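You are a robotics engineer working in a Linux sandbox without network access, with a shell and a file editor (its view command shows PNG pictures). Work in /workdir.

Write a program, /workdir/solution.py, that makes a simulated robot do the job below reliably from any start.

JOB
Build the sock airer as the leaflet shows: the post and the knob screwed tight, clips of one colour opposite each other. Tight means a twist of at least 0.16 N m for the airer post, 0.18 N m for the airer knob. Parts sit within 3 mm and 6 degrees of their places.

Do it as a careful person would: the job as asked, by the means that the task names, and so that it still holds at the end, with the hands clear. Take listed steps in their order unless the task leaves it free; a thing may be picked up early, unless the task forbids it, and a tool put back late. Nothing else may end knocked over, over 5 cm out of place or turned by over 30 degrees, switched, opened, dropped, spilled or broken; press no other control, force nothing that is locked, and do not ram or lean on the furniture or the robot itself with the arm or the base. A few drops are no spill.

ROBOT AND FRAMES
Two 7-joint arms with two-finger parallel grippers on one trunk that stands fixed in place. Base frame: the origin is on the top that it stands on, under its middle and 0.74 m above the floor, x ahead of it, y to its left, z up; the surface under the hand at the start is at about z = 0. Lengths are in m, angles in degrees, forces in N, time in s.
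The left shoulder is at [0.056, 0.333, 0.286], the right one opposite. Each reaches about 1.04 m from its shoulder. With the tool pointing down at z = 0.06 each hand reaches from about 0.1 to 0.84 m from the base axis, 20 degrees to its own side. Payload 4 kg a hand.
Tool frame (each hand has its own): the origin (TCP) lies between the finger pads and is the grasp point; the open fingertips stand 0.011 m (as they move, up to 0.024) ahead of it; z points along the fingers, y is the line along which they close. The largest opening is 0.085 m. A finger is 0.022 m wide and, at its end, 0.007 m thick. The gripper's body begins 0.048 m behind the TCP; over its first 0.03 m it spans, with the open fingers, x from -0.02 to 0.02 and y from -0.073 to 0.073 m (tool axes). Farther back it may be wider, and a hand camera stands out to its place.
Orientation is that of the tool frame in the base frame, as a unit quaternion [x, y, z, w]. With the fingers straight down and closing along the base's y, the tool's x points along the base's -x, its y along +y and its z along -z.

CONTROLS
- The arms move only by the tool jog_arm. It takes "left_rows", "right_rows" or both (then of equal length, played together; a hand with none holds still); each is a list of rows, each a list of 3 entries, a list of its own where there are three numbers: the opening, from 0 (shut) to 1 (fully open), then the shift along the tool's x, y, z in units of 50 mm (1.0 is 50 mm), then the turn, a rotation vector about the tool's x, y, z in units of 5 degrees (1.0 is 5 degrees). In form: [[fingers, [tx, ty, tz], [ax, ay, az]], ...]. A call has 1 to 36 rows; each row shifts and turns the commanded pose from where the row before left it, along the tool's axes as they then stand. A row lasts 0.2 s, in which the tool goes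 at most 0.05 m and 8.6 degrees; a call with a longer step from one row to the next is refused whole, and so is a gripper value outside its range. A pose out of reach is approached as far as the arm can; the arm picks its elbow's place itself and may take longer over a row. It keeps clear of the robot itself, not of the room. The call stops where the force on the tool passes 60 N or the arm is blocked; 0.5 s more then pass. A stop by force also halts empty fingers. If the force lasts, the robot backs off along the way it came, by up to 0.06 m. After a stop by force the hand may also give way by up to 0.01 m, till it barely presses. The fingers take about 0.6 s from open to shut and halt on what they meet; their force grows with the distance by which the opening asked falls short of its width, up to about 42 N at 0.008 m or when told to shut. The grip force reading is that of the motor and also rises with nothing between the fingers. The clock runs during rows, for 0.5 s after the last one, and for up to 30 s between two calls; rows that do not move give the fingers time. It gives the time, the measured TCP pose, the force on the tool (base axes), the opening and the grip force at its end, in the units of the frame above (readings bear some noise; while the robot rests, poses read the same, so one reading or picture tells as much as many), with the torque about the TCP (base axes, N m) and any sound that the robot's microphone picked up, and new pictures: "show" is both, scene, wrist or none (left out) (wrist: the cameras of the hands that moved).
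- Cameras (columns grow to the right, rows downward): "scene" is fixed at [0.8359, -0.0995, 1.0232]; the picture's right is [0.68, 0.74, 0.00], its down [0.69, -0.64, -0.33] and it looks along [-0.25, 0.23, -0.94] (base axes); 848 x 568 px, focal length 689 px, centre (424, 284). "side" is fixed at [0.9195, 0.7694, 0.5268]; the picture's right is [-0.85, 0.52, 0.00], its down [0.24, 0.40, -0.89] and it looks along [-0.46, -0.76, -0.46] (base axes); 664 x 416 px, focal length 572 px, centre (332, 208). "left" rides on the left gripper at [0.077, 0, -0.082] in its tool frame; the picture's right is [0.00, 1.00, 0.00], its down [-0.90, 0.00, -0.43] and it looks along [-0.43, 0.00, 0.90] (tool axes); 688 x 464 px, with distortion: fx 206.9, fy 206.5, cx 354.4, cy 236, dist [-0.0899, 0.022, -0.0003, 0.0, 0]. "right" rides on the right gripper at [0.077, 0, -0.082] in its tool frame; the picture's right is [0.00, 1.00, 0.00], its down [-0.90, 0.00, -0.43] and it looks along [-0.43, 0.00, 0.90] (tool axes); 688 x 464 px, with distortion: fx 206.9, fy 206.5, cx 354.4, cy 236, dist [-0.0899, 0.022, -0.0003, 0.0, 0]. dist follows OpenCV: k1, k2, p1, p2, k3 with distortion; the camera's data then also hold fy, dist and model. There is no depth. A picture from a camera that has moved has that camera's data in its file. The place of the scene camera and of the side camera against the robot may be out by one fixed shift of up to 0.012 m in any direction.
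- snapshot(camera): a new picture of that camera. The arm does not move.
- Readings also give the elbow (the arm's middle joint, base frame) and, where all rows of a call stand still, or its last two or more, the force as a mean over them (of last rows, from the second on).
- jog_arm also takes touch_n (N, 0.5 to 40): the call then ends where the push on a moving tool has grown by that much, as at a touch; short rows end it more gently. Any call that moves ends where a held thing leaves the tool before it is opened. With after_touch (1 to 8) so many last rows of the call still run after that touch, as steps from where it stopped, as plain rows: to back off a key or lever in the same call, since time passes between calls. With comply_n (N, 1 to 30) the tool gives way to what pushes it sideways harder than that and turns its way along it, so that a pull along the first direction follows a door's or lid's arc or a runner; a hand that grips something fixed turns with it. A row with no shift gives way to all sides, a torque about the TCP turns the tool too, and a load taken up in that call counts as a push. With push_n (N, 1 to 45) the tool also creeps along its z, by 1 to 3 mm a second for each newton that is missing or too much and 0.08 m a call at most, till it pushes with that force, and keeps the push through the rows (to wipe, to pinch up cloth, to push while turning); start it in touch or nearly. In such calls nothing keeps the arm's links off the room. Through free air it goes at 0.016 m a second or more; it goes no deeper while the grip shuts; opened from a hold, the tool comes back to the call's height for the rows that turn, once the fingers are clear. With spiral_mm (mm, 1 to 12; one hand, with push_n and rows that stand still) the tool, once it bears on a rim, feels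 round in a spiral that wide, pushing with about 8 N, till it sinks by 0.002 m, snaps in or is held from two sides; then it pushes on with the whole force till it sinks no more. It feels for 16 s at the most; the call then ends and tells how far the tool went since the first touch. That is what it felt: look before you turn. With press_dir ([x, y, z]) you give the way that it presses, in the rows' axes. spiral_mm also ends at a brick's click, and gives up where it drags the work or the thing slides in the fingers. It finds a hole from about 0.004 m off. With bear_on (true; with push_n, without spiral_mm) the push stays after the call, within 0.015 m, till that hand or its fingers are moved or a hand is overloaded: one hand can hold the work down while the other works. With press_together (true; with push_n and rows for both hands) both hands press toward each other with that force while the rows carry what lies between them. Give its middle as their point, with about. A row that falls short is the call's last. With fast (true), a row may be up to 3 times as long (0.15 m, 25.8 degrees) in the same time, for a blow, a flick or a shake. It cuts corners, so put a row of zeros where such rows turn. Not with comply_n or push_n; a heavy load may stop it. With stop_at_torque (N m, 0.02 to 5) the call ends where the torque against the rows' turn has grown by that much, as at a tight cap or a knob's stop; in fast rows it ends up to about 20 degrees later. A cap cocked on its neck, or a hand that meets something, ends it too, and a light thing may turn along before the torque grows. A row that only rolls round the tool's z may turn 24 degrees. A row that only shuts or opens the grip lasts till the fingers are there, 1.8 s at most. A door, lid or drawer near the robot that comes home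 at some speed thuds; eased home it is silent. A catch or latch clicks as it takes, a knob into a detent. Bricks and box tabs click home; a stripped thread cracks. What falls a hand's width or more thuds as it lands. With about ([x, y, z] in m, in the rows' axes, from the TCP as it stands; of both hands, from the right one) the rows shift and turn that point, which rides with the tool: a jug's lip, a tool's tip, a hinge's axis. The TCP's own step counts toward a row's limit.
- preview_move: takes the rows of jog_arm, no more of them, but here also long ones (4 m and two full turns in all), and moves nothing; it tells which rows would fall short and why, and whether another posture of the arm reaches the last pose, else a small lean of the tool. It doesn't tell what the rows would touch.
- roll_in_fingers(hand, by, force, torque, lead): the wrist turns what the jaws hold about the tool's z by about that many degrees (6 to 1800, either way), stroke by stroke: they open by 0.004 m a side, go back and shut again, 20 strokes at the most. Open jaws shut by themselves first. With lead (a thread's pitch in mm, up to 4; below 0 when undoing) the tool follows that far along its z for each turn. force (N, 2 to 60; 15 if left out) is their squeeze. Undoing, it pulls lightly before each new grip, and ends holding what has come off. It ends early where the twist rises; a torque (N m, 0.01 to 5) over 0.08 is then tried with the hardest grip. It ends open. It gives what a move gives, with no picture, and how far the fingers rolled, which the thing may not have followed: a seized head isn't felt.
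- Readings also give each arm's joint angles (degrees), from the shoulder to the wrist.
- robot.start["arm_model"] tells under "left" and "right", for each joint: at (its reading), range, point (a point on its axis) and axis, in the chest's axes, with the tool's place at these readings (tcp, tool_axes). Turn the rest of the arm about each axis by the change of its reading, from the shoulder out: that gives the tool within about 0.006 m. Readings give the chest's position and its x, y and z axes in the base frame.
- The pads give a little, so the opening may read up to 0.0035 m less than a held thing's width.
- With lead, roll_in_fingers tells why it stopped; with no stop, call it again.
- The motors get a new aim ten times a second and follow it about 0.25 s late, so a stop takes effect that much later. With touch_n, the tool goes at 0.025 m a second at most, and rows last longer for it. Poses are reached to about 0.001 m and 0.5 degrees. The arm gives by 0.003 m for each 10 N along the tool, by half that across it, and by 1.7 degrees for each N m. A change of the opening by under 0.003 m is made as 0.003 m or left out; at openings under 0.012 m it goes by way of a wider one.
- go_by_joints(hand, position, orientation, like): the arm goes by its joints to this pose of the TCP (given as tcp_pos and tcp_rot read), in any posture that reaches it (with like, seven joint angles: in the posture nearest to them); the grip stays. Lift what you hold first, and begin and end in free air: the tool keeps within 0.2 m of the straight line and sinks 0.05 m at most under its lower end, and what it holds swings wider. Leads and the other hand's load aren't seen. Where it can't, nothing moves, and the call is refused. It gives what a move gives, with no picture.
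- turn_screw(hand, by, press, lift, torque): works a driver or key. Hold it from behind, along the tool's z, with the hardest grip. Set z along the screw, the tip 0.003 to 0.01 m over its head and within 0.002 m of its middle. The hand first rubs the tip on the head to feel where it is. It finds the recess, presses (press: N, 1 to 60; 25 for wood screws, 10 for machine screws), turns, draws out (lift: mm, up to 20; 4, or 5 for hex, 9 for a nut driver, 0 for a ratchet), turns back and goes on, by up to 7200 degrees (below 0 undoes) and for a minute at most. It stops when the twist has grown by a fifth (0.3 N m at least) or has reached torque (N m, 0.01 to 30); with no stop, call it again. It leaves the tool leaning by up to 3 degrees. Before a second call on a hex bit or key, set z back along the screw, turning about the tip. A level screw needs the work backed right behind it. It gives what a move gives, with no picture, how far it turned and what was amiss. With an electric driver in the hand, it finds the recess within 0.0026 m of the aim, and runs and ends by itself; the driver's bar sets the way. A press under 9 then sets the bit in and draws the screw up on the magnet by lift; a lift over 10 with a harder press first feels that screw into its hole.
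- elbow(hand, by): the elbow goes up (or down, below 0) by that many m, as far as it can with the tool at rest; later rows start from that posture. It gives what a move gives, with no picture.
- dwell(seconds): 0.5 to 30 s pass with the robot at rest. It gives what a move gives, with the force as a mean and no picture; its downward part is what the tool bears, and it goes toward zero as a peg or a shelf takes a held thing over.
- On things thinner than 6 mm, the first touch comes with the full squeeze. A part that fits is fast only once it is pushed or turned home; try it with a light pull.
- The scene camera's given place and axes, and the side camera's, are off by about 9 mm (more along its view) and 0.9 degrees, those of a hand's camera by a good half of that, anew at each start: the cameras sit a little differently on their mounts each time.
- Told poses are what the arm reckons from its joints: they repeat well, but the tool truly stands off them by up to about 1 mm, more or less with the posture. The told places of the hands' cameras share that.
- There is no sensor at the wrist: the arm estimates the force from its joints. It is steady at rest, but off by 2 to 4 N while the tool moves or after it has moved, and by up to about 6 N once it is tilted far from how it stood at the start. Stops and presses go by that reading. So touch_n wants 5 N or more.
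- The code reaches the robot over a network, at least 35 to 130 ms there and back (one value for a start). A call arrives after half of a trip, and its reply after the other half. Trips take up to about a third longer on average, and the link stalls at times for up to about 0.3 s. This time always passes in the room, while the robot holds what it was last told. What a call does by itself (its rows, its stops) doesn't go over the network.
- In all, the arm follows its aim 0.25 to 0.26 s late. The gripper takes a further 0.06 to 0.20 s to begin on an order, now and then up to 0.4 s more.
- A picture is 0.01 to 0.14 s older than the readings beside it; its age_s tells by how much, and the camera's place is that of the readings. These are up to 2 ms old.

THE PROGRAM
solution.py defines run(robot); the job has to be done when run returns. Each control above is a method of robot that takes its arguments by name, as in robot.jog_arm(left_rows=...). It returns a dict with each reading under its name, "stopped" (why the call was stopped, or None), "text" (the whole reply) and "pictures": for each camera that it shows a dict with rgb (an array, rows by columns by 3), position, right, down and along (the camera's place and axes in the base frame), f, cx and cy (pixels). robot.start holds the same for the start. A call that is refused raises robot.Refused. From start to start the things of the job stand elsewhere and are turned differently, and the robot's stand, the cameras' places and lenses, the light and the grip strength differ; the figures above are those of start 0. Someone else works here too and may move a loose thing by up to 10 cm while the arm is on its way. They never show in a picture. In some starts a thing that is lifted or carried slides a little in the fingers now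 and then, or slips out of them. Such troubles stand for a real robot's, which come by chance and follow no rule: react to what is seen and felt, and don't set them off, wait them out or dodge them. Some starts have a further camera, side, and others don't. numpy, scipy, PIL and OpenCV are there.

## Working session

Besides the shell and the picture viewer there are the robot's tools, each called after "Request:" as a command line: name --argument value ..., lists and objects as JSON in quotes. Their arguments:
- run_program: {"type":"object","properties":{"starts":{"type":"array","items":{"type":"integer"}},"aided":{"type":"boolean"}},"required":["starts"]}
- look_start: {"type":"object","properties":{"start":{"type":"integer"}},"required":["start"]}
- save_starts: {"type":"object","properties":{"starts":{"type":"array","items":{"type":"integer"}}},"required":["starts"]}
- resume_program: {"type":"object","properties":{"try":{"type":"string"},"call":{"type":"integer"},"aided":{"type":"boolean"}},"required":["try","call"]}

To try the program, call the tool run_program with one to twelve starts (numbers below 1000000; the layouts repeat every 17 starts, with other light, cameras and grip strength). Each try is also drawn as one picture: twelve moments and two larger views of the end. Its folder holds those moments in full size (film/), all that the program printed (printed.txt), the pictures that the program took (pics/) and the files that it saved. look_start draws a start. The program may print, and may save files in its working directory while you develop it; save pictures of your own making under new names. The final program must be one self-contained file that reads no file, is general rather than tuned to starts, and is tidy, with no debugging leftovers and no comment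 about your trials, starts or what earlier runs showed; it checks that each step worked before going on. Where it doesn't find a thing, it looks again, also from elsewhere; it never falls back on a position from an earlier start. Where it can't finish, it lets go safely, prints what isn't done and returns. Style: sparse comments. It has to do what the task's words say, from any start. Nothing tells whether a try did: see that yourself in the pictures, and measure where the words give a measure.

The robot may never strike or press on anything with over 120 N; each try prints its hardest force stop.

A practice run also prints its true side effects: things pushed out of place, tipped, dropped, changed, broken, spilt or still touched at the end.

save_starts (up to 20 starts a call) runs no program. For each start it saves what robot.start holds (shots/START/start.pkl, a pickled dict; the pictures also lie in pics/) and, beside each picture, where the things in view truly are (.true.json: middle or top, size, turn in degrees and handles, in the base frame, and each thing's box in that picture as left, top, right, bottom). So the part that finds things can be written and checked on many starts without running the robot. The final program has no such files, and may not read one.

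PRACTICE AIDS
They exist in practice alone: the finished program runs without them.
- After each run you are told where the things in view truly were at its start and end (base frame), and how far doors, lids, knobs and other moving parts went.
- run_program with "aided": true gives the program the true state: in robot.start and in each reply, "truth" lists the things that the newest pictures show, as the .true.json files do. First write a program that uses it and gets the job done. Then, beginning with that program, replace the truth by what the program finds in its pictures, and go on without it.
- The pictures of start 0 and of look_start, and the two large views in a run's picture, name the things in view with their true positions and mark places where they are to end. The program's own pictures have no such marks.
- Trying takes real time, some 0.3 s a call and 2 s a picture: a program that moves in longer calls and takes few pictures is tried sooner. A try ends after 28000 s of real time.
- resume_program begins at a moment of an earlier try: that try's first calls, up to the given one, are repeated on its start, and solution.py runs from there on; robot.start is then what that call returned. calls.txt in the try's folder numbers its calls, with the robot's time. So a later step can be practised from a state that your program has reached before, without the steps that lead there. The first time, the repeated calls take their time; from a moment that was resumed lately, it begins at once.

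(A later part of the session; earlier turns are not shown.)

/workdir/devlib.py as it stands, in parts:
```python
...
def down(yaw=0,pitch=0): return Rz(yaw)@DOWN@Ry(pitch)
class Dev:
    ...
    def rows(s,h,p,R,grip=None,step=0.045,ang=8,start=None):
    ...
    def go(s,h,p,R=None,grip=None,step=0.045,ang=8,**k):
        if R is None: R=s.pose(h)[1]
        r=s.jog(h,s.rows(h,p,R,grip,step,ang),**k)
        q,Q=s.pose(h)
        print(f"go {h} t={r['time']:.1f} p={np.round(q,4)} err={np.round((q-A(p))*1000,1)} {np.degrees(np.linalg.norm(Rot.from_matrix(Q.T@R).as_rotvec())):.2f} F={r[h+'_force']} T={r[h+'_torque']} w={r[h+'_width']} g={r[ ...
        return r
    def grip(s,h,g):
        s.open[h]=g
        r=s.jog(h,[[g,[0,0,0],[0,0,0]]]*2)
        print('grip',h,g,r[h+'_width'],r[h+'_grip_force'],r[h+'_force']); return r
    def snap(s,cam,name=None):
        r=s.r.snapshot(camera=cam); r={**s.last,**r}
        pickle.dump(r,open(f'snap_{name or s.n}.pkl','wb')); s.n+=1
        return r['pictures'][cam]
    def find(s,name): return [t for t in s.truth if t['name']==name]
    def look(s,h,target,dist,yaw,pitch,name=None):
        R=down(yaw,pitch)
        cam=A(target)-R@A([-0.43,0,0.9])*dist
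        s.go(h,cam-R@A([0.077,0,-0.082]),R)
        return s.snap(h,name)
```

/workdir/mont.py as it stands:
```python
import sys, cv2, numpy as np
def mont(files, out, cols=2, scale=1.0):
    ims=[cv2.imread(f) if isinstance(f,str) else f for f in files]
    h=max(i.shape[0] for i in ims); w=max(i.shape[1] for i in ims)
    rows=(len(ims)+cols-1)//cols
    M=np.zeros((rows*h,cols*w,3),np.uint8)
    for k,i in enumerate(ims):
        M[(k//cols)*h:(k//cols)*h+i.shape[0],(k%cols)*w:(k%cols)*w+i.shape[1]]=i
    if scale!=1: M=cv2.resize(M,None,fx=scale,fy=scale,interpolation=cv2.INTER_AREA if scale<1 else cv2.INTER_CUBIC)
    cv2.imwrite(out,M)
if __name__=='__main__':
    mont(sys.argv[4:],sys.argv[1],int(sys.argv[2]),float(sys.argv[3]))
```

Request:
run_program --starts '[0]' --aided true

```text
start 0: the program ran to its end; ended at 88 s after 80 calls; force stops 0; side effects: sa peg2 is still touched; picture: runs/004_start0/film.png
truly, at the start (base frame, m): airer foot middle [0.487, 0.071, 0.021], turned 154.0 degrees; airer hub middle [0.474, -0.193, 0.014], turned -112.0 degrees; airer arm middle [0.599, 0.263, 0.07], turned 86.0 degrees; orange sock clip middle [0.607, 0.364, 0.047], turned 86.0 degrees; airer arm middle [0.543, 0.267, 0.07], turned 86.0 degrees; blue sock clip middle [0.495, 0.372, 0.047], turned 86.0 degrees; airer arm middle [0.487, 0.271, 0.07], turned 86.0 degrees; orange sock clip middle [0.551, 0.368, 0.047], turned 86.0 degrees; airer arm middle [0.432, 0.275, 0.07], turned 86.0 degrees; blue sock clip middle [0.439, 0.376, 0.047], turned 86.0 degrees; lock disc middle [0.584, -0.175, 0.009], turned 90.0 degrees; airer post middle [0.521, -0.313, 0.019], turned 11.0 degrees; airer knob middle [0.584, -0.275, 0.023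], turned 90.0 degrees; airer arm tray middle [0.518, 0.31, 0.037], turned 86.0 degrees; airer post tray middle [0.524, -0.225, 0.009], turned 90.0 degrees; sock airer leaflet middle [0.223, -0.042, 0.133], turned 94.0 degrees
truly, at the end (base frame, m): airer foot middle [0.533, 0.105, 0.021], turned 153.0 degrees; airer hub middle [0.474, -0.193, 0.014], turned -112.0 degrees; airer arm middle [0.599, 0.263, 0.07], turned 86.0 degrees; orange sock clip middle [0.607, 0.364, 0.047], turned 86.0 degrees; airer arm middle [0.543, 0.267, 0.07], turned 86.0 degrees; blue sock clip middle [0.495, 0.372, 0.047], turned 86.0 degrees; airer arm middle [0.487, 0.271, 0.07], turned 86.0 degrees; orange sock clip middle [0.542, 0.101, 0.18], turned 21.0 degrees; airer arm middle [0.432, 0.275, 0.07], turned 86.0 degrees; blue sock clip middle [0.439, 0.376, 0.047], turned 86.0 degrees; lock disc middle [0.584, -0.175, 0.009], turned 90.0 degrees; airer post middle [0.521, -0.313, 0.019], turned 11.0 degrees; airer knob middle [0.584, -0.275, 0.023], turned 90.0 degrees; airer post tray middle [0.524, -0.225, 0.009], turned 90.0 degrees; airer arm tray middle [0.518, 0.31, 0.037], turned 86.0 degrees; sock airer leaflet middle [0.223, -0.042, 0.133], turned 94.0 degrees
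-360.0]"]
go left t=53.7 p=[0.4906 0.046  0.1074] err=[ 18.6   1.  -12.6] 36.32 F=[0.8, -1.8, 1.9] T=[0.41, 0.25, -0.1] w=0.0851 g=0.0
[2.1, 91.4, -114.5, 86.8, 92.9, 114.5, 175.7] ["left joints allow a turn about the tool's z of: [0.0, -350.0]"]
go left t=55.3 p=[0.4905 0.0548 0.1177] err=[ -9.5 -45.2 -82.3] 6.65 F=[-0.7, -2.2, 1.6] T=[0.39, -0.06, -0.07] w=0.0851 g=0.0
go left t=56.6 p=[0.4908 0.0652 0.1191] err=[ -52.2 -201.8  -20.9] 10.33 F=[-0.1, -1.1, 0.9] T=[0.16, -0.02, 0.05] w=0.034 g=0.1
go left t=57.5 p=[0.4907 0.0704 0.1177] err=[ -52.3 -196.6   25.7] 10.33 F=[0.8, -2.6, 2.8] T=[0.54, 0.07, 0.24] w=0.034 g=0.0
grip left 0 0.0 33.7 [0.7, -2.9, 2.7]
go left t=59.7 p=[0.4907 0.072  0.1186] err=[ -52.3 -195.   -81.4] 10.33 F=[-0.5, -1.3, 1.8] T=[0.26, 0.0, 0.18] w=0.0 g=33.5
go left t=62.6 p=[0.5435 0.0994 0.2008] err=[ 0.5 -0.6  0.8] 0.38 F=[1.0, -1.8, 2.3] T=[0.13, 0.19, -0.22] w=0.0 g=33.8
go right t=65.6 p=[ 0.5326 -0.1241  0.2   ] err=[-10.4 -24.1   0. ] 25.57 F=[1.8, 2.3, 0.7] T=[-0.3, -0.04, -0.05] w=0.0851 g=0.1
go right t=67.0 p=[ 0.5324 -0.1191  0.1982] err=[ -10.6 -149.1   58.2] 24.95 F=[1.6, 2.4, 0.5] T=[-0.12, -0.05, -0.19] w=0.0851 g=0.1
go left t=70.0 p=[0.5417 0.1006 0.2001] err=[-1.3  0.6  0.1] 18.97 F=[0.6, -1.1, 3.1] T=[0.12, 0.19, -0.02] w=0.0 g=33.5
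go left t=70.8 p=[0.5409 0.1042 0.2002] err=[  -2.1 -162.8    0.2] 23.13 F=[-0.5, -1.3, 2.1] T=[0.22, -0.05, -0.06] w=0.0 g=33.9
go left t=71.7 p=[0.5398 0.1075 0.198 ] err=[  -3.2 -159.5   78. ] 22.57 F=[0.8, -3.3, 1.9] T=[0.5, -0.04, 0.07] w=0.0 g=33.6
go left t=72.5 p=[0.5391 0.1121 0.196 ] err=[  -3.9 -154.9  104. ] 22.55 F=[-0.4, 0.0, 2.5] T=[0.09, -0.05, -0.12] w=0.0 g=33.8
grip left 0.4 0.034 0.2 [-0.3, -0.2, 2.3]
go left t=74.7 p=[0.5377 0.1164 0.1951] err=[  -5.3 -150.6   45.1] 22.65 F=[0.7, -1.1, 2.7] T=[0.27, 0.16, 0.08] w=0.034 g=0.1
go left t=77.8 p=[0.5529 0.3663 0.1479] err=[ 1.9 -1.7 -2.1] 0.51 F=[0.1, -1.1, 0.9] T=[0.1, -0.17, 0.04] w=0.0467 g=0.1
go left t=78.8 p=[0.5504 0.3679 0.0966] err=[-0.6 -0.1 -0.4] 0.16 F=[-0.4, -1.9, 2.3] T=[0.45, 0.14, 0.08] w=0.0467 g=0.1
grip left 0 0.026 42.1 [0.4, -0.2, 4.2]
go left t=82.1 p=[0.551  0.3693 0.2187] err=[ 0.   1.3 -1.3] 0.23 F=[2.4, -0.4, 1.0] T=[0.07, 0.56, 0.27] w=0.026 g=41.6
go left t=84.7 p=[0.5425 0.0999 0.23  ] err=[-0.5 -0.1  0. ] 0.20 F=[-0.1, -1.4, 1.0] T=[0.14, 0.12, -0.01] w=0.026 g=41.6
go left t=88.3 p=[0.5415 0.0997 0.2307] err=[-1.5 -0.3  0.7] 20.94 F=[-0.3, -0.5, 2.2] T=[0.02, 0.03, 0.0] w=0.026 g=42.0
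```

```bash
cd /workdir; cut -c1-170 runs/004_start0/printed.txt | head -40; python3 - <<'E'
import pickle,cv2
from mont import mont
ims=[]
for h,c in (('R','right'),('L','left')):
    for k in range(8):
        r=pickle.load(open(f'runs/004_start0/snap_cal{h}{k}.pkl','rb'))
        print(h,k,r['time'],[t['centre'] for t in r.get('truth',[]) if t['name']=='airer foot'])
        ims.append(r['pictures'][c]['rgb'][:,:,::-1])
mont(ims,'view/a.png',4,0.5)
E
```

```text
go left t=1.8 p=[0.4506 0.4193 0.2499] err=[ 0.6 -0.7 -0.1] 0.11 F=[0.6, 0.1, 3.4] T=[0.05, 0.15, -0.15] w=0.0851 g=0.1
go right t=3.1 p=[0.487  0.071  0.1998] err=[ 0.   0.  -0.2] 0.34 F=[-0.6, -1.0, 0.4] T=[0.07, -0.07, -0.02] w=0.0851 g=0.0
[30.5, 45.3, -27.5, 63.0, 19.8, 75.9, 124.4] ["right joints allow a turn about the tool's z of: [340.0, -60.0]"]
go right t=5.2 p=[0.4878 0.0716 0.0809] err=[0.8 0.6 0.9] 0.11 F=[-0.9, -0.3, -0.2] T=[0.05, -0.1, -0.07] w=0.0851 g=0.1
[30.5, 52.6, -25.6, 72.1, 23.3, 60.3, 121.3] ["right joints allow a turn about the tool's z of: [350.0, -70.0]"]
go right t=7.0 p=[0.5467 0.0707 0.0798] err=[-0.3 -0.3 -0.2] 0.23 F=[-0.6, 0.6, 0.1] T=[-0.07, 0.02, -0.13] w=0.0851 g=0.0
[28.8, 58.2, -25.6, 59.4, 23.6, 66.9, 127.4] ["right joints allow a turn about the tool's z of: [340.0, -60.0]"]
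go right t=10.1 p=[0.5025 0.0971 0.08  ] err=[0.5 0.1 0. ] 0.19 F=[0.5, -0.7, 1.2] T=[0.06, 0.07, -0.12] w=0.0851 g=0.1
[27.6, 59.3, -38.5, 63.5, 35.2, 68.1, 175.5] ["right joints allow a turn about the tool's z of: [360.0, 0.0]"]
go right t=12.8 p=[0.4974 0.0883 0.0864] err=[ 10.4  17.3 -13.6] 41.04 F=[-0.2, -0.6, 1.2] T=[-0.01, 0.06, 0.09] w=0.0851 g=0.0
[18.1, 87.4, -104.7, 65.9, 94.0, 104.6, 175.2] ["right joints allow a turn about the tool's z of: [350.0, 0.0]"]
go right t=14.8 p=[0.5116 0.1147 0.1605] err=[-0.4  0.4  0.5] 0.19 F=[-1.5, -0.2, -0.1] T=[0.05, -0.28, -0.08] w=0.0851 g=0.0
[23.2, 77.1, -98.1, 51.5, 84.7, 104.2, 164.0] ["right joints allow a turn about the tool's z of: [340.0, -10.0]"]
go right t=19.4 p=[0.5015 0.045  0.0799] err=[-0.5 -0.  -0.1] 0.20 F=[0.5, -0.1, 0.7] T=[-0.03, 0.08, 0.06] w=0.0851 g=0.1
[10.4, 78.1, -87.3, 72.9, 77.8, 90.8, 36.9] ["right joints allow a turn about the tool's z of: [220.0, -140.0]"]
go right t=22.5 p=[0.4722 0.0444 0.0999] err=[ 0.2 -0.6 -0.1] 0.26 F=[1.0, -0.4, 1.3] T=[0.16, 0.17, -0.05] w=0.0851 g=0.1
[10.3, 72.2, -82.8, 77.8, 71.3, 86.9, -26.4] ["right joints allow a turn about the tool's z of: [230.0, -200.0]"]
go right t=26.9 p=[ 0.4985 -0.2     0.201 ] err=[-1.5  0.   1. ] 0.43 F=[-1.2, 1.3, -0.4] T=[-0.16, -0.16, 0.07] w=0.0851 g=0.0
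go left t=29.2 p=[0.4497 0.2017 0.251 ] err=[-0.3  1.7  1. ] 0.16 F=[-0.1, -1.2, 2.0] T=[0.09, 0.18, -0.09] w=0.0851 g=0.0
go left t=31.4 p=[0.4865 0.07   0.219 ] err=[-0.5 -1.  -1. ] 0.28 F=[0.6, -0.8, 2.4] T=[0.16, 0.13, -0.09] w=0.0851 g=0.0
[-1.6, 44.9, -63.6, 81.2, 40.0, 78.6, 116.9] ["left joints allow a turn about the tool's z of: [70.0, -360.0]"]
go left t=33.5 p=[0.4874 0.0702 0.1   ] err=[ 0.4 -0.8  0. ] 0.20 F=[-0.5, -1.8, 3.2] T=[0.23, 0.0, 0.12] w=0.0851 g=0.0
[0.2, 52.6, -56.6, 90.8, 47.7, 63.6, 110.9] ["left joints allow a turn about the tool's z of: [80.0, -360.0]"]
go left t=35.3 p=[0.5468 0.0714 0.0996] err=[-0.2  0.4 -0.4] 0.36 F=[-0.1, -2.7, 0.7] T=[0.46, 0.03, 0.26] w=0.0851 g=0.0
[1.1, 56.9, -55.3, 79.1, 47.7, 68.6, 118.7] ["left joints allow a turn about the tool's z of: [60.0, -360.0]"]
go left t=38.4 p=[0.5019 0.0969 0.0998] err=[-0.1 -0.1 -0.2] 0.19 F=[1.3, -1.3, 2.1] T=[0.32, 0.31, -0.01] w=0.0851 g=0.0
[2.6, 46.7, -43.3, 91.3, 36.6, 57.0, 62.7] ["left joints allow a turn about the tool's z of: [130.0, -320.0]"]
go left t=41.4 p=[0.4864 0.0713 0.1196] err=[-0.6  0.3 -0.4] 0.15 F=[1.6, -0.2, 3.4] T=[0.03, 0.18, -0.06] w=0.0851 g=0.0
[13.1, 40.5, -29.5, 90.6, 22.8, 54.8, 10.2] ["left joints allow a turn about the tool's z of: [200.0, -250.0]"]
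go left t=45.2 p=[0.5115 0.1142 0.1796] err=[-0.5 -0.1 -0.4] 0.26 F=[-0.4, -3.7, 1.6] T=[0.55, 0.06, -0.03] w=0.0851 g=0.1
[-1.8, 41.1, -48.0, 85.7, 32.0, 67.3, 68.5] ["left joints allow a turn about the tool's z of: [130.0, -320.0]"]
go left t=50.8 p=[0.503  0.0466 0.0997] err=[ 1.   1.6 -0.3] 0.36 F=[0.0, -2.1, 3.1] T=[0.37, 0.09, 0.03] w=0.0851 g=0.1
[0.2, 61.3, -68.0, 84.7, 57.8, 73.9, 165.6] ["left joints allow a turn about the tool's z of: [10.0, -360.0]"]
go left t=53.7 p=[0.4906 0.046  0.1074] err=[ 18.6   1.  -12.6] 36.32 F=[0.8, -1.8, 1.9] T=[0.41, 0.25, -0.1] w=0.0851 g=0.0
[2.1, 91.4, -114.5, 86.8, 92.9, 114.5, 175.7] ["left joints allow a turn about the tool's z of: [0.0, -350.0]"]
go left t=55.3 p=[0.4905 0.0548 0.1177] err=[ -9.5 -45.2 -82.3] 6.65 F=[-0.7, -2.2, 1.6] T=[0.39, -0.06, -0.07] w=0.0851 g=0.0
go left t=56.6 p=[0.4908 0.0652 0.1191] err=[ -52.2 -201.8  -20.9] 10.33 F=[-0.1, -1.1, 0.9] T=[0.16, -0.02, 0.05] w=0.034 g=0.1
go left t=57.5 p=[0.4907 0.0704 0.1177] err=[ -52.3 -196.6   25.7] 10.33 F=[0.8, -2.6, 2.8] T=[0.54, 0.07, 0.24] w=0.034 g=0.0
grip left 0 0.0 33.7 [0.7, -2.9, 2.7]
go left t=59.7 p=[0.4907 0.072  0.1186] err=[ -52.3 -195.   -81.4] 10.33 F=[-0.5, -1.3, 1.8] T=[0.26, 0.0, 0.18] w=0.0 g=33.5
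R 0 3.9 [[0.487, 0.071, 0.021]]
R 1 6.0 [[0.533, 0.105, 0.021]]
R 2 7.8 [[0.533, 0.105, 0.021]]
R 3 10.8 [[0.533, 0.105, 0.021]]
R 4 13.5 [[0.533, 0.105, 0.021]]
R 5 15.6 [[0.533, 0.105, 0.021]]
R 6 20.2 [[0.533, 0.105, 0.021]]
R 7 23.3 [[0.533, 0.105, 0.021]]
L 0 32.2 [[0.533, 0.105, 0.021]]
L 1 34.3 [[0.533, 0.105, 0.021]]
L 2 36.1 [[0.533, 0.105, 0.021]]
L 3 39.1 [[0.533, 0.105, 0.021]]
L 4 42.2 [[0.533, 0.105, 0.021]]
L 5 46.1 [[0.533, 0.105, 0.021]]
L 6 51.5 [[0.533, 0.105, 0.021]]
L 7 54.5 [[0.533, 0.105, 0.021]]
```

View /workdir/view/a.png

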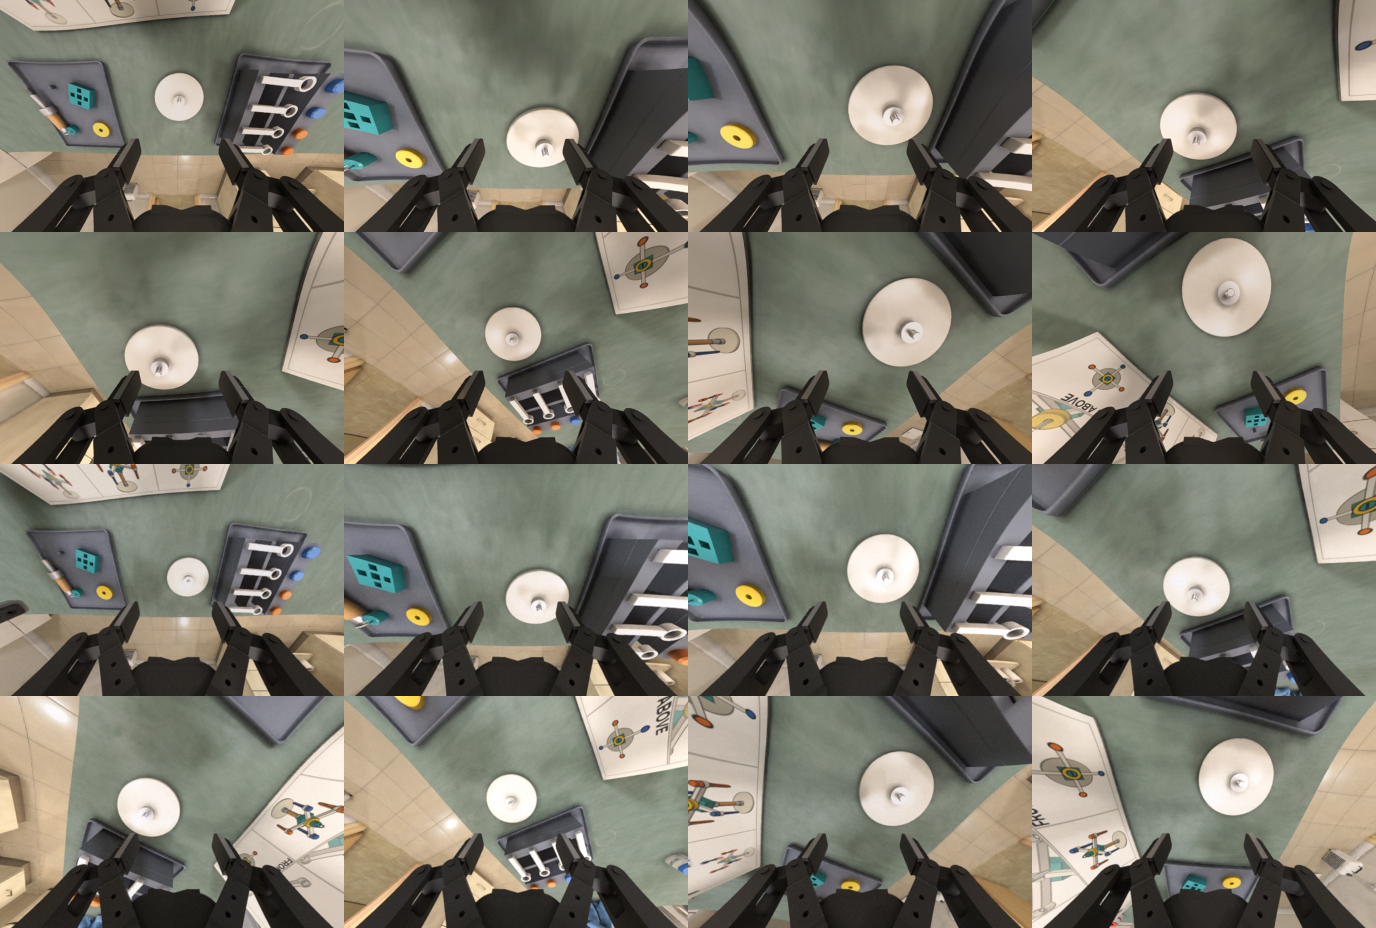

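```bash
cd /workdir
cat > kin.py <<'E'
import numpy as np
from scipy.spatial.transform import Rotation as Rot
A=np.array
class Chain:
    def __init__(s,m,chest):
        s.at=A(m['at']); s.pt=A(m['point'])+chest; s.ax=A(m['axis']); s.ax/=np.linalg.norm(s.ax,axis=1)[:,None]
        s.lim=A(m['range']); s.tcp=A(m['tcp'])+chest; s.R=A(m['tool_axes']).T
    def fk(s,q):
        R=np.eye(3); t=np.zeros(3); P=[];X=[]
        Rs=Rot.from_rotvec(s.ax*np.radians(q-s.at)[:,None]).as_matrix()
        for i in range(7):
            P.append(R@s.pt[i]+t); X.append(R@s.ax[i])
            t=t+R@(s.pt[i]-Rs[i]@s.pt[i]); R=R@Rs[i]
        return R@s.tcp+t,R@s.R,A(P),A(X)
    def ik(s,p,R,q0,margin=6,it=60):
        q=A(q0,float); lo=s.lim[:,0]+margin; hi=s.lim[:,1]-margin
        for _ in range(it):
            c,C,P,X=s.fk(q)
            e=np.r_[p-c,0.3*Rot.from_matrix(R@C.T).as_rotvec()]
            if np.linalg.norm(e)<3e-4: return q
            J=np.r_[np.cross(X,c-P).T,0.3*X.T]
            dq=J.T@np.linalg.solve(J@J.T+1e-4*np.eye(6),e)
            free=~(((q<=lo)&(dq<0))|((q>=hi)&(dq>0)))
            J=J*free; dq=J.T@np.linalg.solve(J@J.T+1e-4*np.eye(6),e)
            q=np.clip(q+np.degrees(dq)*min(1,0.4/max(1e-9,np.abs(dq).max())),lo,hi)
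        return None
E
python3 - <<'E'
import pickle
from kin import *
from devlib import down,Rz
d=pickle.load(open('shots/0/start.pkl','rb'))
np.set_printoptions(precision=2,suppress=True,linewidth=200)
c=Chain(d['arm_model']['right'],A(d['chest position']))
print(c.fk(A([30.5, 52.6, -25.6, 72.1, 23.3, 60.3, 121.3]))[:2])
for p,lab in [([0.5,0,0.11],'foot'),([0.5,-0.3,0.02],'tray')]:
  for pitch in ([-90,-60,-45,45,60,90] if lab=='foot' else [-45,-30]):
    for yaw in range(-180,180,45):
        R=down(yaw,pitch); best=None
        for j7 in (-120,0,120):
          for j5 in (-60,0,60):
            q=c.ik(A(p),R,[15,45,-25,75,j5,60,j7])
            if q is not None:
                P=c.fk(q)[2]; sc=np.abs(q-[15,45,-25,75,0,50,0])@[1,1,.7,.5,.3,.3,.05]
                if best is None or sc<best[0]: best=(sc,q,P)
        if lab=='foot' and R[0,2]<-0.3: continue
        print(lab,pitch,yaw,'z',R[:,2],None if best is None else (np.round(best[1]).astype(int).tolist(),'elb',best[2][3].round(2).tolist(),'wr',best[2][5].round(2).tolist()))
E
```

```text
(array([0.49, 0.07, 0.08]), array([[-1., -0.,  0.],
       [-0.,  1.,  0.],
       [-0.,  0., -1.]]))
foot -90 -90 z [ 0. -1. -0.] None
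foot -90 -45 z [ 0.71 -0.71 -0.  ] ([63, 79, -11, 66, 79, 109, 31], 'elb', [0.25, 0.04, 0.36], 'wr', [0.28, 0.22, 0.11])
foot -90 0 z [ 1.  0. -0.] ([60, 72, -10, 116, 116, 103, -3], 'elb', [0.26, 0.01, 0.42], 'wr', [0.19, 0.0, 0.11])
foot -90 45 z [ 0.71  0.71 -0.  ] ([12, 80, -16, 134, -149, 111, 30], 'elb', [0.47, -0.25, 0.36], 'wr', [0.28, -0.22, 0.11])
foot -90 90 z [ 0.  1. -0.] ([-13, 75, -23, 101, -80, 69, -9], 'elb', [0.45, -0.43, 0.4], 'wr', [0.5, -0.31, 0.11])
foot -60 -90 z [ 0.   -0.87 -0.5 ] None
foot -60 -45 z [ 0.61 -0.61 -0.5 ] ([52, 63, -24, 77, 72, 93, 34], 'elb', [0.3, -0.04, 0.48], 'wr', [0.31, 0.19, 0.26])
foot -60 0 z [ 0.87  0.   -0.5 ] ([51, 49, -15, 121, 112, 65, 17], 'elb', [0.26, -0.09, 0.57], 'wr', [0.23, 0.0, 0.26])
foot -60 45 z [ 0.61  0.61 -0.5 ] ([20, 47, -13, 136, 11, -61, -169], 'elb', [0.35, -0.23, 0.57], 'wr', [0.31, -0.19, 0.26])
foot -60 90 z [ 0.    0.87 -0.5 ] ([-3, 52, -16, 107, -78, 48, -28], 'elb', [0.39, -0.35, 0.55], 'wr', [0.5, -0.27, 0.26])
foot -45 -90 z [ 0.   -0.71 -0.71] ([49, 73, -8, 33, 34, 111, 38], 'elb', [0.33, -0.03, 0.41], 'wr', [0.5, 0.22, 0.33])
foot -45 -45 z [ 0.5  -0.5  -0.71] ([43, 57, -31, 80, 67, 85, 39], 'elb', [0.32, -0.09, 0.52], 'wr', [0.35, 0.15, 0.33])
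foot -45 0 z [ 0.71  0.   -0.71] ([39, 42, -25, 115, 99, 51, 39], 'elb', [0.28, -0.16, 0.6], 'wr', [0.28, 0.0, 0.33])
foot -45 45 z [ 0.5   0.5  -0.71] ([20, 37, -16, 127, 5, -27, -169], 'elb', [0.3, -0.25, 0.62], 'wr', [0.35, -0.15, 0.33])
foot -45 90 z [ 0.    0.71 -0.71] ([-1, 46, -23, 104, -56, 33, -56], 'elb', [0.36, -0.34, 0.58], 'wr', [0.5, -0.22, 0.33])
foot 45 -180 z [ 0.71  0.   -0.71] ([41, 41, -21, 115, 99, 49, -141], 'elb', [0.27, -0.15, 0.6], 'wr', [0.28, 0.0, 0.33])
foot 45 -135 z [ 0.5   0.5  -0.71] ([14, 38, -24, 127, -5, -27, 23], 'elb', [0.31, -0.28, 0.62], 'wr', [0.35, -0.15, 0.33])
foot 45 -90 z [-0.    0.71 -0.71] ([4, 44, -15, 105, -63, 38, 129], 'elb', [0.35, -0.31, 0.59], 'wr', [0.5, -0.22, 0.33])
foot 45 90 z [-0.   -0.71 -0.71] ([49, 73, -7, 33, 34, 111, -142], 'elb', [0.33, -0.03, 0.41], 'wr', [0.5, 0.22, 0.33])
foot 45 135 z [ 0.5  -0.5  -0.71] ([48, 55, -22, 80, 61, 80, -139], 'elb', [0.29, -0.08, 0.53], 'wr', [0.35, 0.15, 0.33])
foot 60 -180 z [ 0.87  0.   -0.5 ] ([52, 49, -15, 121, 112, 65, -163], 'elb', [0.26, -0.09, 0.57], 'wr', [0.23, 0.0, 0.26])
foot 60 -135 z [ 0.61  0.61 -0.5 ] ([14, 49, -21, 136, 8, -60, 18], 'elb', [0.37, -0.26, 0.57], 'wr', [0.31, -0.19, 0.26])
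foot 60 -90 z [-0.    0.87 -0.5 ] ([-7, 53, -22, 107, -75, 44, 150], 'elb', [0.39, -0.38, 0.54], 'wr', [0.5, -0.27, 0.26])
foot 60 90 z [-0.   -0.87 -0.5 ] None
foot 60 135 z [ 0.61 -0.61 -0.5 ] ([56, 62, -16, 77, 67, 89, -144], 'elb', [0.27, -0.03, 0.49], 'wr', [0.31, 0.19, 0.26])
foot 90 -180 z [ 1.  0. -0.] ([54, 74, -19, 116, -60, -110, 1], 'elb', [0.3, -0.01, 0.4], 'wr', [0.19, -0.0, 0.11])
foot 90 -135 z [ 0.71  0.71 -0.  ] ([7, 82, -21, 133, 34, -107, 36], 'elb', [0.47, -0.28, 0.35], 'wr', [0.28, -0.22, 0.11])
foot 90 -90 z [-0.  1. -0.] ([-19, 78, -32, 100, -74, 60, 169], 'elb', [0.45, -0.47, 0.37], 'wr', [0.5, -0.31, 0.11])
foot 90 90 z [-0. -1. -0.] None
foot 90 135 z [ 0.71 -0.71 -0.  ] ([66, 79, -4, 66, 74, 105, -148], 'elb', [0.23, 0.04, 0.37], 'wr', [0.28, 0.22, 0.11])
tray -45 -180 z [-0.71 -0.   -0.71] ([0, 72, -7, 52, 4, 101, -6], 'elb', [0.46, -0.34, 0.41], 'wr', [0.72, -0.3, 0.24])
tray -45 -135 z [-0.5  -0.5  -0.71] ([14, 68, -8, 64, 25, 91, 16], 'elb', [0.44, -0.24, 0.45], 'wr', [0.65, -0.15, 0.24])
tray -45 -90 z [ 0.   -0.71 -0.71] ([16, 60, -22, 93, 58, 75, 18], 'elb', [0.41, -0.24, 0.5], 'wr', [0.5, -0.08, 0.24])
tray -45 -45 z [ 0.5  -0.5  -0.71] ([21, 52, -15, 126, 100, 56, 6], 'elb', [0.37, -0.21, 0.54], 'wr', [0.35, -0.15, 0.24])
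tray -45 0 z [ 0.71  0.   -0.71] None
tray -45 45 z [ 0.5   0.5  -0.71] ([-33, 52, -13, 132, -117, 37, 10], 'elb', [0.33, -0.52, 0.55], 'wr', [0.35, -0.45, 0.24])
tray -45 90 z [ 0.    0.71 -0.71] ([-32, 57, -14, 99, -38, 51, -36], 'elb', [0.35, -0.52, 0.52], 'wr', [0.5, -0.52, 0.24])
tray -45 135 z [-0.5   0.5  -0.71] ([-24, 69, -25, 68, -3, 82, -38], 'elb', [0.42, -0.49, 0.44], 'wr', [0.65, -0.45, 0.24])
tray -30 -180 z [-0.5  -0.   -0.87] ([1, 60, -4, 73, 1, 78, -4], 'elb', [0.42, -0.33, 0.5], 'wr', [0.65, -0.3, 0.29])
tray -30 -135 z [-0.35 -0.35 -0.87] ([14, 57, 0, 80, 16, 70, 22], 'elb', [0.4, -0.25, 0.52], 'wr', [0.61, -0.19, 0.29])
tray -30 -90 z [ 0.   -0.5  -0.87] ([14, 50, -13, 100, 47, 55, 30], 'elb', [0.37, -0.26, 0.55], 'wr', [0.5, -0.15, 0.29])
tray -30 -45 z [ 0.35 -0.35 -0.87] ([6, 46, -23, 123, 92, 43, 27], 'elb', [0.36, -0.3, 0.58], 'wr', [0.39, -0.19, 0.29])
tray -30 0 z [ 0.5   0.   -0.87] ([13, 41, 9, 137, 5, -28, 168], 'elb', [0.33, -0.27, 0.6], 'wr', [0.35, -0.3, 0.29])
tray -30 45 z [ 0.35  0.35 -0.87] ([-27, 44, -18, 127, -111, 14, -10], 'elb', [0.32, -0.47, 0.59], 'wr', [0.39, -0.41, 0.29])
tray -30 90 z [ 0.    0.5  -0.87] ([-24, 49, -12, 104, -32, 40, -48], 'elb', [0.35, -0.46, 0.56], 'wr', [0.5, -0.45, 0.29])
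tray -30 135 z [-0.35  0.35 -0.87] ([-22, 59, -25, 82, 2, 65, -43], 'elb', [0.39, -0.47, 0.51], 'wr', [0.61, -0.41, 0.29])
```

```bash
cd /workdir; cat >> devlib.py <<'E'
def gbj(d,h,p,R,like=None):
    k={} if like is None else {'like':[float(x) for x in like]}
    d.last=r=d.r.go_by_joints(hand=h,position=[float(x) for x in p],orientation=Rot.from_matrix(R).as_quat().tolist(),**k)
    print('gbj',r['time'],r[h+'_tcp_pos'],r[h+'_joint angles'],r['stopped']); return r
E
cat > solution.py <<'E'
import sys; sys.path.insert(0,'/workdir')
from devlib import *
def run(robot):
    d=Dev(robot)
    R=down(86)
    d.go('left',[0.543,0.267,0.14],R,grip=0.4)
    d.snap('left','armpre')
    d.go('left',[0.543,0.267,0.093],R)
    d.grip('left',0)
    d.snap('left','armheld')
    d.go('left',[0.543,0.267,0.2],R)
    d.snap('left','rack')
    d.go('left',[0.543,0.1,0.2],down(0))
    d.snap('left','armup')
    d.go('right',[0.543,-0.15,0.22],down(0))
    pv=robot.preview_move(right_rows=d.rows('right',[0.543,-0.1,0.2],down(90,-90)))
    print({k:v for k,v in pv.items() if k!='truth'})
    gbj(d,'right',[0.543,-0.1,0.2],down(90,-90),[-13,75,-23,101,-80,69,-9])
    d.go('right',[0.543,0.03,0.10],down(90,-90))
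    d.snap('right','armside')
    d.go('left',[0.543,0.14,0.2],down(90))
    d.snap('right','armend')
    d.go('left',[0.543,0.267,0.2],R)
    d.go('left',[0.543,0.267,0.12],R)
    d.go('left',[0.543,0.267,0.092],R,touch_n=8)
    d.grip('left',0.4)
    d.go('left',[0.543,0.267,0.15],R)
    R=down(86)
    d.go('left',[0.551,0.368,0.15],R,grip=0.55)
    d.go('left',[0.551,0.368,0.095],R)
    d.grip('left',0)
    d.go('left',[0.551,0.368,0.22],R)
    d.snap('left','clipup')
    d.go('left',[0.543,0.1,0.23],down(0))
    d.snap('right','clipside')
    d.go('left',[0.543,0.1,0.23],down(90))
    d.snap('right','clipside2')
    d.go('left',[0.551,0.368,0.22],R)
    d.go('left',[0.551,0.368,0.095],R,touch_n=8)
    d.grip('left',0.55)
    d.go('left',[0.551,0.368,0.22],R)
    f=A(d.find('airer foot')[0]['centre'])
    d.go('right',[0.543,-0.1,0.12],down(90,-90))
    d.go('right',[0.52,-0.0,0.06],down(90,-75))
    d.snap('right','footside')
E
```

```text
(no output)
```

Request:
run_program --starts '[0]' --aided true

```text
start 0: the program ran to its end; ended at 55 s after 37 calls; force stops 0; side effects: sa tray l is still touched; picture: runs/005_start0/film.png
truly, at the start (base frame, m): airer foot middle [0.487, 0.071, 0.021], turned 154.0 degrees; airer hub middle [0.474, -0.193, 0.014], turned -112.0 degrees; airer arm middle [0.599, 0.263, 0.07], turned 86.0 degrees; orange sock clip middle [0.607, 0.364, 0.047], turned 86.0 degrees; airer arm middle [0.543, 0.267, 0.07], turned 86.0 degrees; blue sock clip middle [0.495, 0.372, 0.047], turned 86.0 degrees; airer arm middle [0.487, 0.271, 0.07], turned 86.0 degrees; orange sock clip middle [0.551, 0.368, 0.047], turned 86.0 degrees; airer arm middle [0.432, 0.275, 0.07], turned 86.0 degrees; blue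 sock clip middle [0.439, 0.376, 0.047], turned 86.0 degrees; lock disc middle [0.584, -0.175, 0.009], turned 90.0 degrees; airer post middle [0.521, -0.313, 0.019], turned 11.0 degrees; airer knob middle [0.584, -0.275, 0.023], turned 90.0 degrees; airer arm tray middle [0.518, 0.31, 0.037], turned 86.0 degrees; airer post tray middle [0.524, -0.225, 0.009], turned 90.0 degrees; sock airer leaflet middle [0.223, -0.042, 0.133], turned 94.0 degrees
truly, at the end (base frame, m): airer foot middle [0.487, 0.071, 0.021], turned 154.0 degrees; airer hub middle [0.462, -0.189, 0.014], turned -112.0 degrees; airer arm middle [0.597, 0.262, 0.07], turned 85.0 degrees; orange sock clip middle [0.605, 0.363, 0.047], turned 85.0 degrees; airer arm middle [0.54, 0.267, 0.07], turned 84.0 degrees; blue sock clip middle [0.493, 0.373, 0.047], turned 85.0 degrees; airer arm middle [0.485, 0.273, 0.07], turned 85.0 degrees; orange sock clip middle [0.55, 0.368, 0.047], turned 73.0 degrees; airer arm middle [0.429, 0.278, 0.07], turned 84.0 degrees; blue sock clip middle [0.437, 0.377, 0.047], turned 85.0 degrees; lock disc middle [0.573, -0.181, 0.009], turned 89.0 degrees; airer post middle [0.508, -0.289, 0.019], turned 91.0 degrees; airer knob middle [0.57, -0.262, 0.023], turned 76.0 degrees; airer arm tray middle [0.516, 0.311, 0.037], turned 85.0 degrees; airer post tray middle [0.511, -0.224, 0.008], turned 89.0 degrees; sock airer leaflet middle [0.223, -0.042, 0.133], turned 94.0 degrees
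}
gbj 20.5 [0.5426, -0.1001, 0.1997] [-21.1, 63.3, -18.5, 95.7, -71.8, 80.1, -25.5] None
go right t=22.0 p=[0.5442 0.0299 0.1   ] err=[ 1.2 -0.1  0. ] 0.16 F=[5.2, 3.8, -0.4] T=[0.03, -0.29, 0.53] w=0.0851 g=0.1
go left t=25.1 p=[0.5429 0.1392 0.1998] err=[-0.1 -0.8 -0.2] 0.23 F=[-0.8, -2.1, 3.1] T=[0.46, -0.08, 0.12] w=0.0127 g=41.8
go left t=26.3 p=[0.5429 0.2681 0.2002] err=[-0.1  1.1  0.2] 0.27 F=[0.8, -2.6, 3.0] T=[0.44, 0.16, 0.01] w=0.0127 g=41.9
go left t=27.4 p=[0.5434 0.2665 0.1195] err=[ 0.4 -0.5 -0.5] 0.25 F=[0.8, -1.3, 3.1] T=[0.05, 0.27, 0.19] w=0.0127 g=42.3
STOP stopped in row 1 (left hand): the force on the tool changed by as much as was asked; the commanded pose now lies on the row's line, as far along as the tool got
go left t=28.6 p=[0.5436 0.2672 0.1154] err=[ 0.6  0.2 23.4] 0.27 F=[0.9, -1.3, 2.1] T=[0.18, 0.21, 0.04] w=0.0131 g=41.2
grip left 0.4 0.0336 0.1 [1.0, -1.5, 2.4]
go left t=30.8 p=[0.5434 0.2675 0.1507] err=[0.4 0.5 0.7] 0.45 F=[1.2, -1.6, 1.9] T=[0.42, 0.08, -0.14] w=0.0336 g=0.1
go left t=32.0 p=[0.5511 0.3674 0.1496] err=[ 0.1 -0.6 -0.4] 0.33 F=[-0.6, -1.3, 1.4] T=[0.42, -0.03, 0.01] w=0.0467 g=0.1
go left t=33.0 p=[0.5516 0.368  0.0961] err=[0.6 0.  1.1] 0.21 F=[-0.1, -1.4, 7.6] T=[0.25, 0.0, 0.26] w=0.0467 g=0.2
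grip left 0 0.026 41.6 [0.1, -1.8, 8.8]
go left t=35.7 p=[0.5503 0.3684 0.2171] err=[-0.7  0.4 -2.9] 0.39 F=[-0.2, -2.1, 2.0] T=[0.13, 0.06, 0.09] w=0.0256 g=41.5
go left t=38.6 p=[0.5435 0.0991 0.2301] err=[ 0.5 -0.9  0.1] 0.26 F=[0.8, -0.8, 2.2] T=[0.27, 0.25, 0.16] w=0.0256 g=41.6
go left t=41.7 p=[0.5421 0.1003 0.2302] err=[-0.9  0.3  0.2] 0.41 F=[0.3, -1.8, 2.6] T=[0.36, 0.08, -0.06] w=0.0256 g=42.1
go left t=43.5 p=[0.5506 0.3686 0.2201] err=[-0.4  0.6  0.1] 0.45 F=[-0.2, -2.8, 1.5] T=[0.41, 0.06, -0.2] w=0.0256 g=41.4
STOP stopped in row 3 (left hand): the force on the tool changed by as much as was asked; the commanded pose now lies on the row's line, as far along as the tool got
go left t=49.4 p=[0.5511 0.3685 0.0987] err=[0.1 0.5 3.7] 0.24 F=[-0.3, -1.4, 3.1] T=[0.21, 0.07, 0.0] w=0.0256 g=41.7
grip left 0.55 0.0471 0.1 [0.2, -1.5, 2.3]
go left t=51.8 p=[0.5514 0.3675 0.2201] err=[ 0.4 -0.5  0.1] 0.33 F=[2.2, -1.0, 1.9] T=[0.19, 0.36, -0.21] w=0.0471 g=0.0
go right t=53.7 p=[ 0.5425 -0.0993  0.1201] err=[-0.5  0.7  0.1] 0.00 F=[5.4, 4.3, -0.9] T=[0.04, -0.39, 0.46] w=0.0851 g=0.1
go right t=54.9 p=[0.5236 0.0023 0.0713] err=[ 3.6  2.3 11.3] 3.27 F=[6.7, 2.5, 20.7] T=[-2.54, 0.07, 0.69] w=0.0851 g=0.1
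```

```bash
cd /workdir; head -c 2600 runs/005_start0/printed.txt | tail -c 1900; python3 - <<'E'
import pickle,cv2
from mont import mont
def im(n,c,box=(20,340,190,510)):
    r=pickle.load(open(f'runs/005_start0/snap_{n}.pkl','rb'))
    return cv2.resize(r['pictures'][c]['rgb'][box[0]:box[1],box[2]:box[3],::-1],None,fx=1.5,fy=1.5,interpolation=cv2.INTER_CUBIC)
mont([im('armheld','left',(100,420,190,510)),im('rack','left',(100,420,190,510)),im('armside','right'),im('armend','right'),im('clipup','left',(100,420,190,510)),im('clipside','right'),im('clipside2','right'),im('footside','right',(100,420,190,510))],'view/a.png',4)
E
ls runs/005_start0/film
```

```text
all short: row 12, 13, 14, 15 (row 12: joint 7 at its end (1 is at the shoulder); short by 0.003 m and 8.0 degrees; another posture of the arm reaches the last pose)', 'right hand would fall short': 'row 12, 13, 14, 15 (row 12: joint 7 at its end (1 is at the shoulder); short by 0.003 m and 8.0 degrees; another posture of the arm reaches the last pose)', 'pictures': {}}
gbj 20.5 [0.5426, -0.1001, 0.1997] [-21.1, 63.3, -18.5, 95.7, -71.8, 80.1, -25.5] None
go right t=22.0 p=[0.5442 0.0299 0.1   ] err=[ 1.2 -0.1  0. ] 0.16 F=[5.2, 3.8, -0.4] T=[0.03, -0.29, 0.53] w=0.0851 g=0.1
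go left t=25.1 p=[0.5429 0.1392 0.1998] err=[-0.1 -0.8 -0.2] 0.23 F=[-0.8, -2.1, 3.1] T=[0.46, -0.08, 0.12] w=0.0127 g=41.8
go left t=26.3 p=[0.5429 0.2681 0.2002] err=[-0.1  1.1  0.2] 0.27 F=[0.8, -2.6, 3.0] T=[0.44, 0.16, 0.01] w=0.0127 g=41.9
go left t=27.4 p=[0.5434 0.2665 0.1195] err=[ 0.4 -0.5 -0.5] 0.25 F=[0.8, -1.3, 3.1] T=[0.05, 0.27, 0.19] w=0.0127 g=42.3
STOP stopped in row 1 (left hand): the force on the tool changed by as much as was asked; the commanded pose now lies on the row's line, as far along as the tool got
go left t=28.6 p=[0.5436 0.2672 0.1154] err=[ 0.6  0.2 23.4] 0.27 F=[0.9, -1.3, 2.1] T=[0.18, 0.21, 0.04] w=0.0131 g=41.2
grip left 0.4 0.0336 0.1 [1.0, -1.5, 2.4]
go left t=30.8 p=[0.5434 0.2675 0.1507] err=[0.4 0.5 0.7] 0.45 F=[1.2, -1.6, 1.9] T=[0.42, 0.08, -0.14] w=0.0336 g=0.1
go left t=32.0 p=[0.5511 0.3674 0.1496] err=[ 0.1 -0.6 -0.4] 0.33 F=[-0.6, -1.3, 1.4] T=[0.42, -0.03, 0.01] w=0.0467 g=0.1
go left t=33.0 p=[0.5516 0.368  0.0961] err=[0.6 0.  1.1] 0.21 F=[-0.1, -1.4, 7.6] T=[0.25, 0.0, 0.26] w=0.0467 g=0.2
grip left 0 0.026 41.6 [0.1, -1.8, 8.8]
go left t=35.7 p=[0.5503 0.3684 0.2171] err=[-0.7  0.4 -2.9] 0.39 F=[-0.2, -2.1, 2.0] T=[0.13, 0.06, 0.09] w=0.0256 g=41.5
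go left t=38.6 p=[0.5435 0.0991 0.2301] err=[ 0.5 -0.9  0.1] 0.26 F=[0.8, -0.8, 2.2] T=[0.27, 0.00_0s.png
01_5s.png
02_11s.png
03_11s.png
04_20s.png
05_26s.png
06_32s.png
07_39s.png
08_49s.png
09_49s.png
10_55s.png
11_55s.png
```

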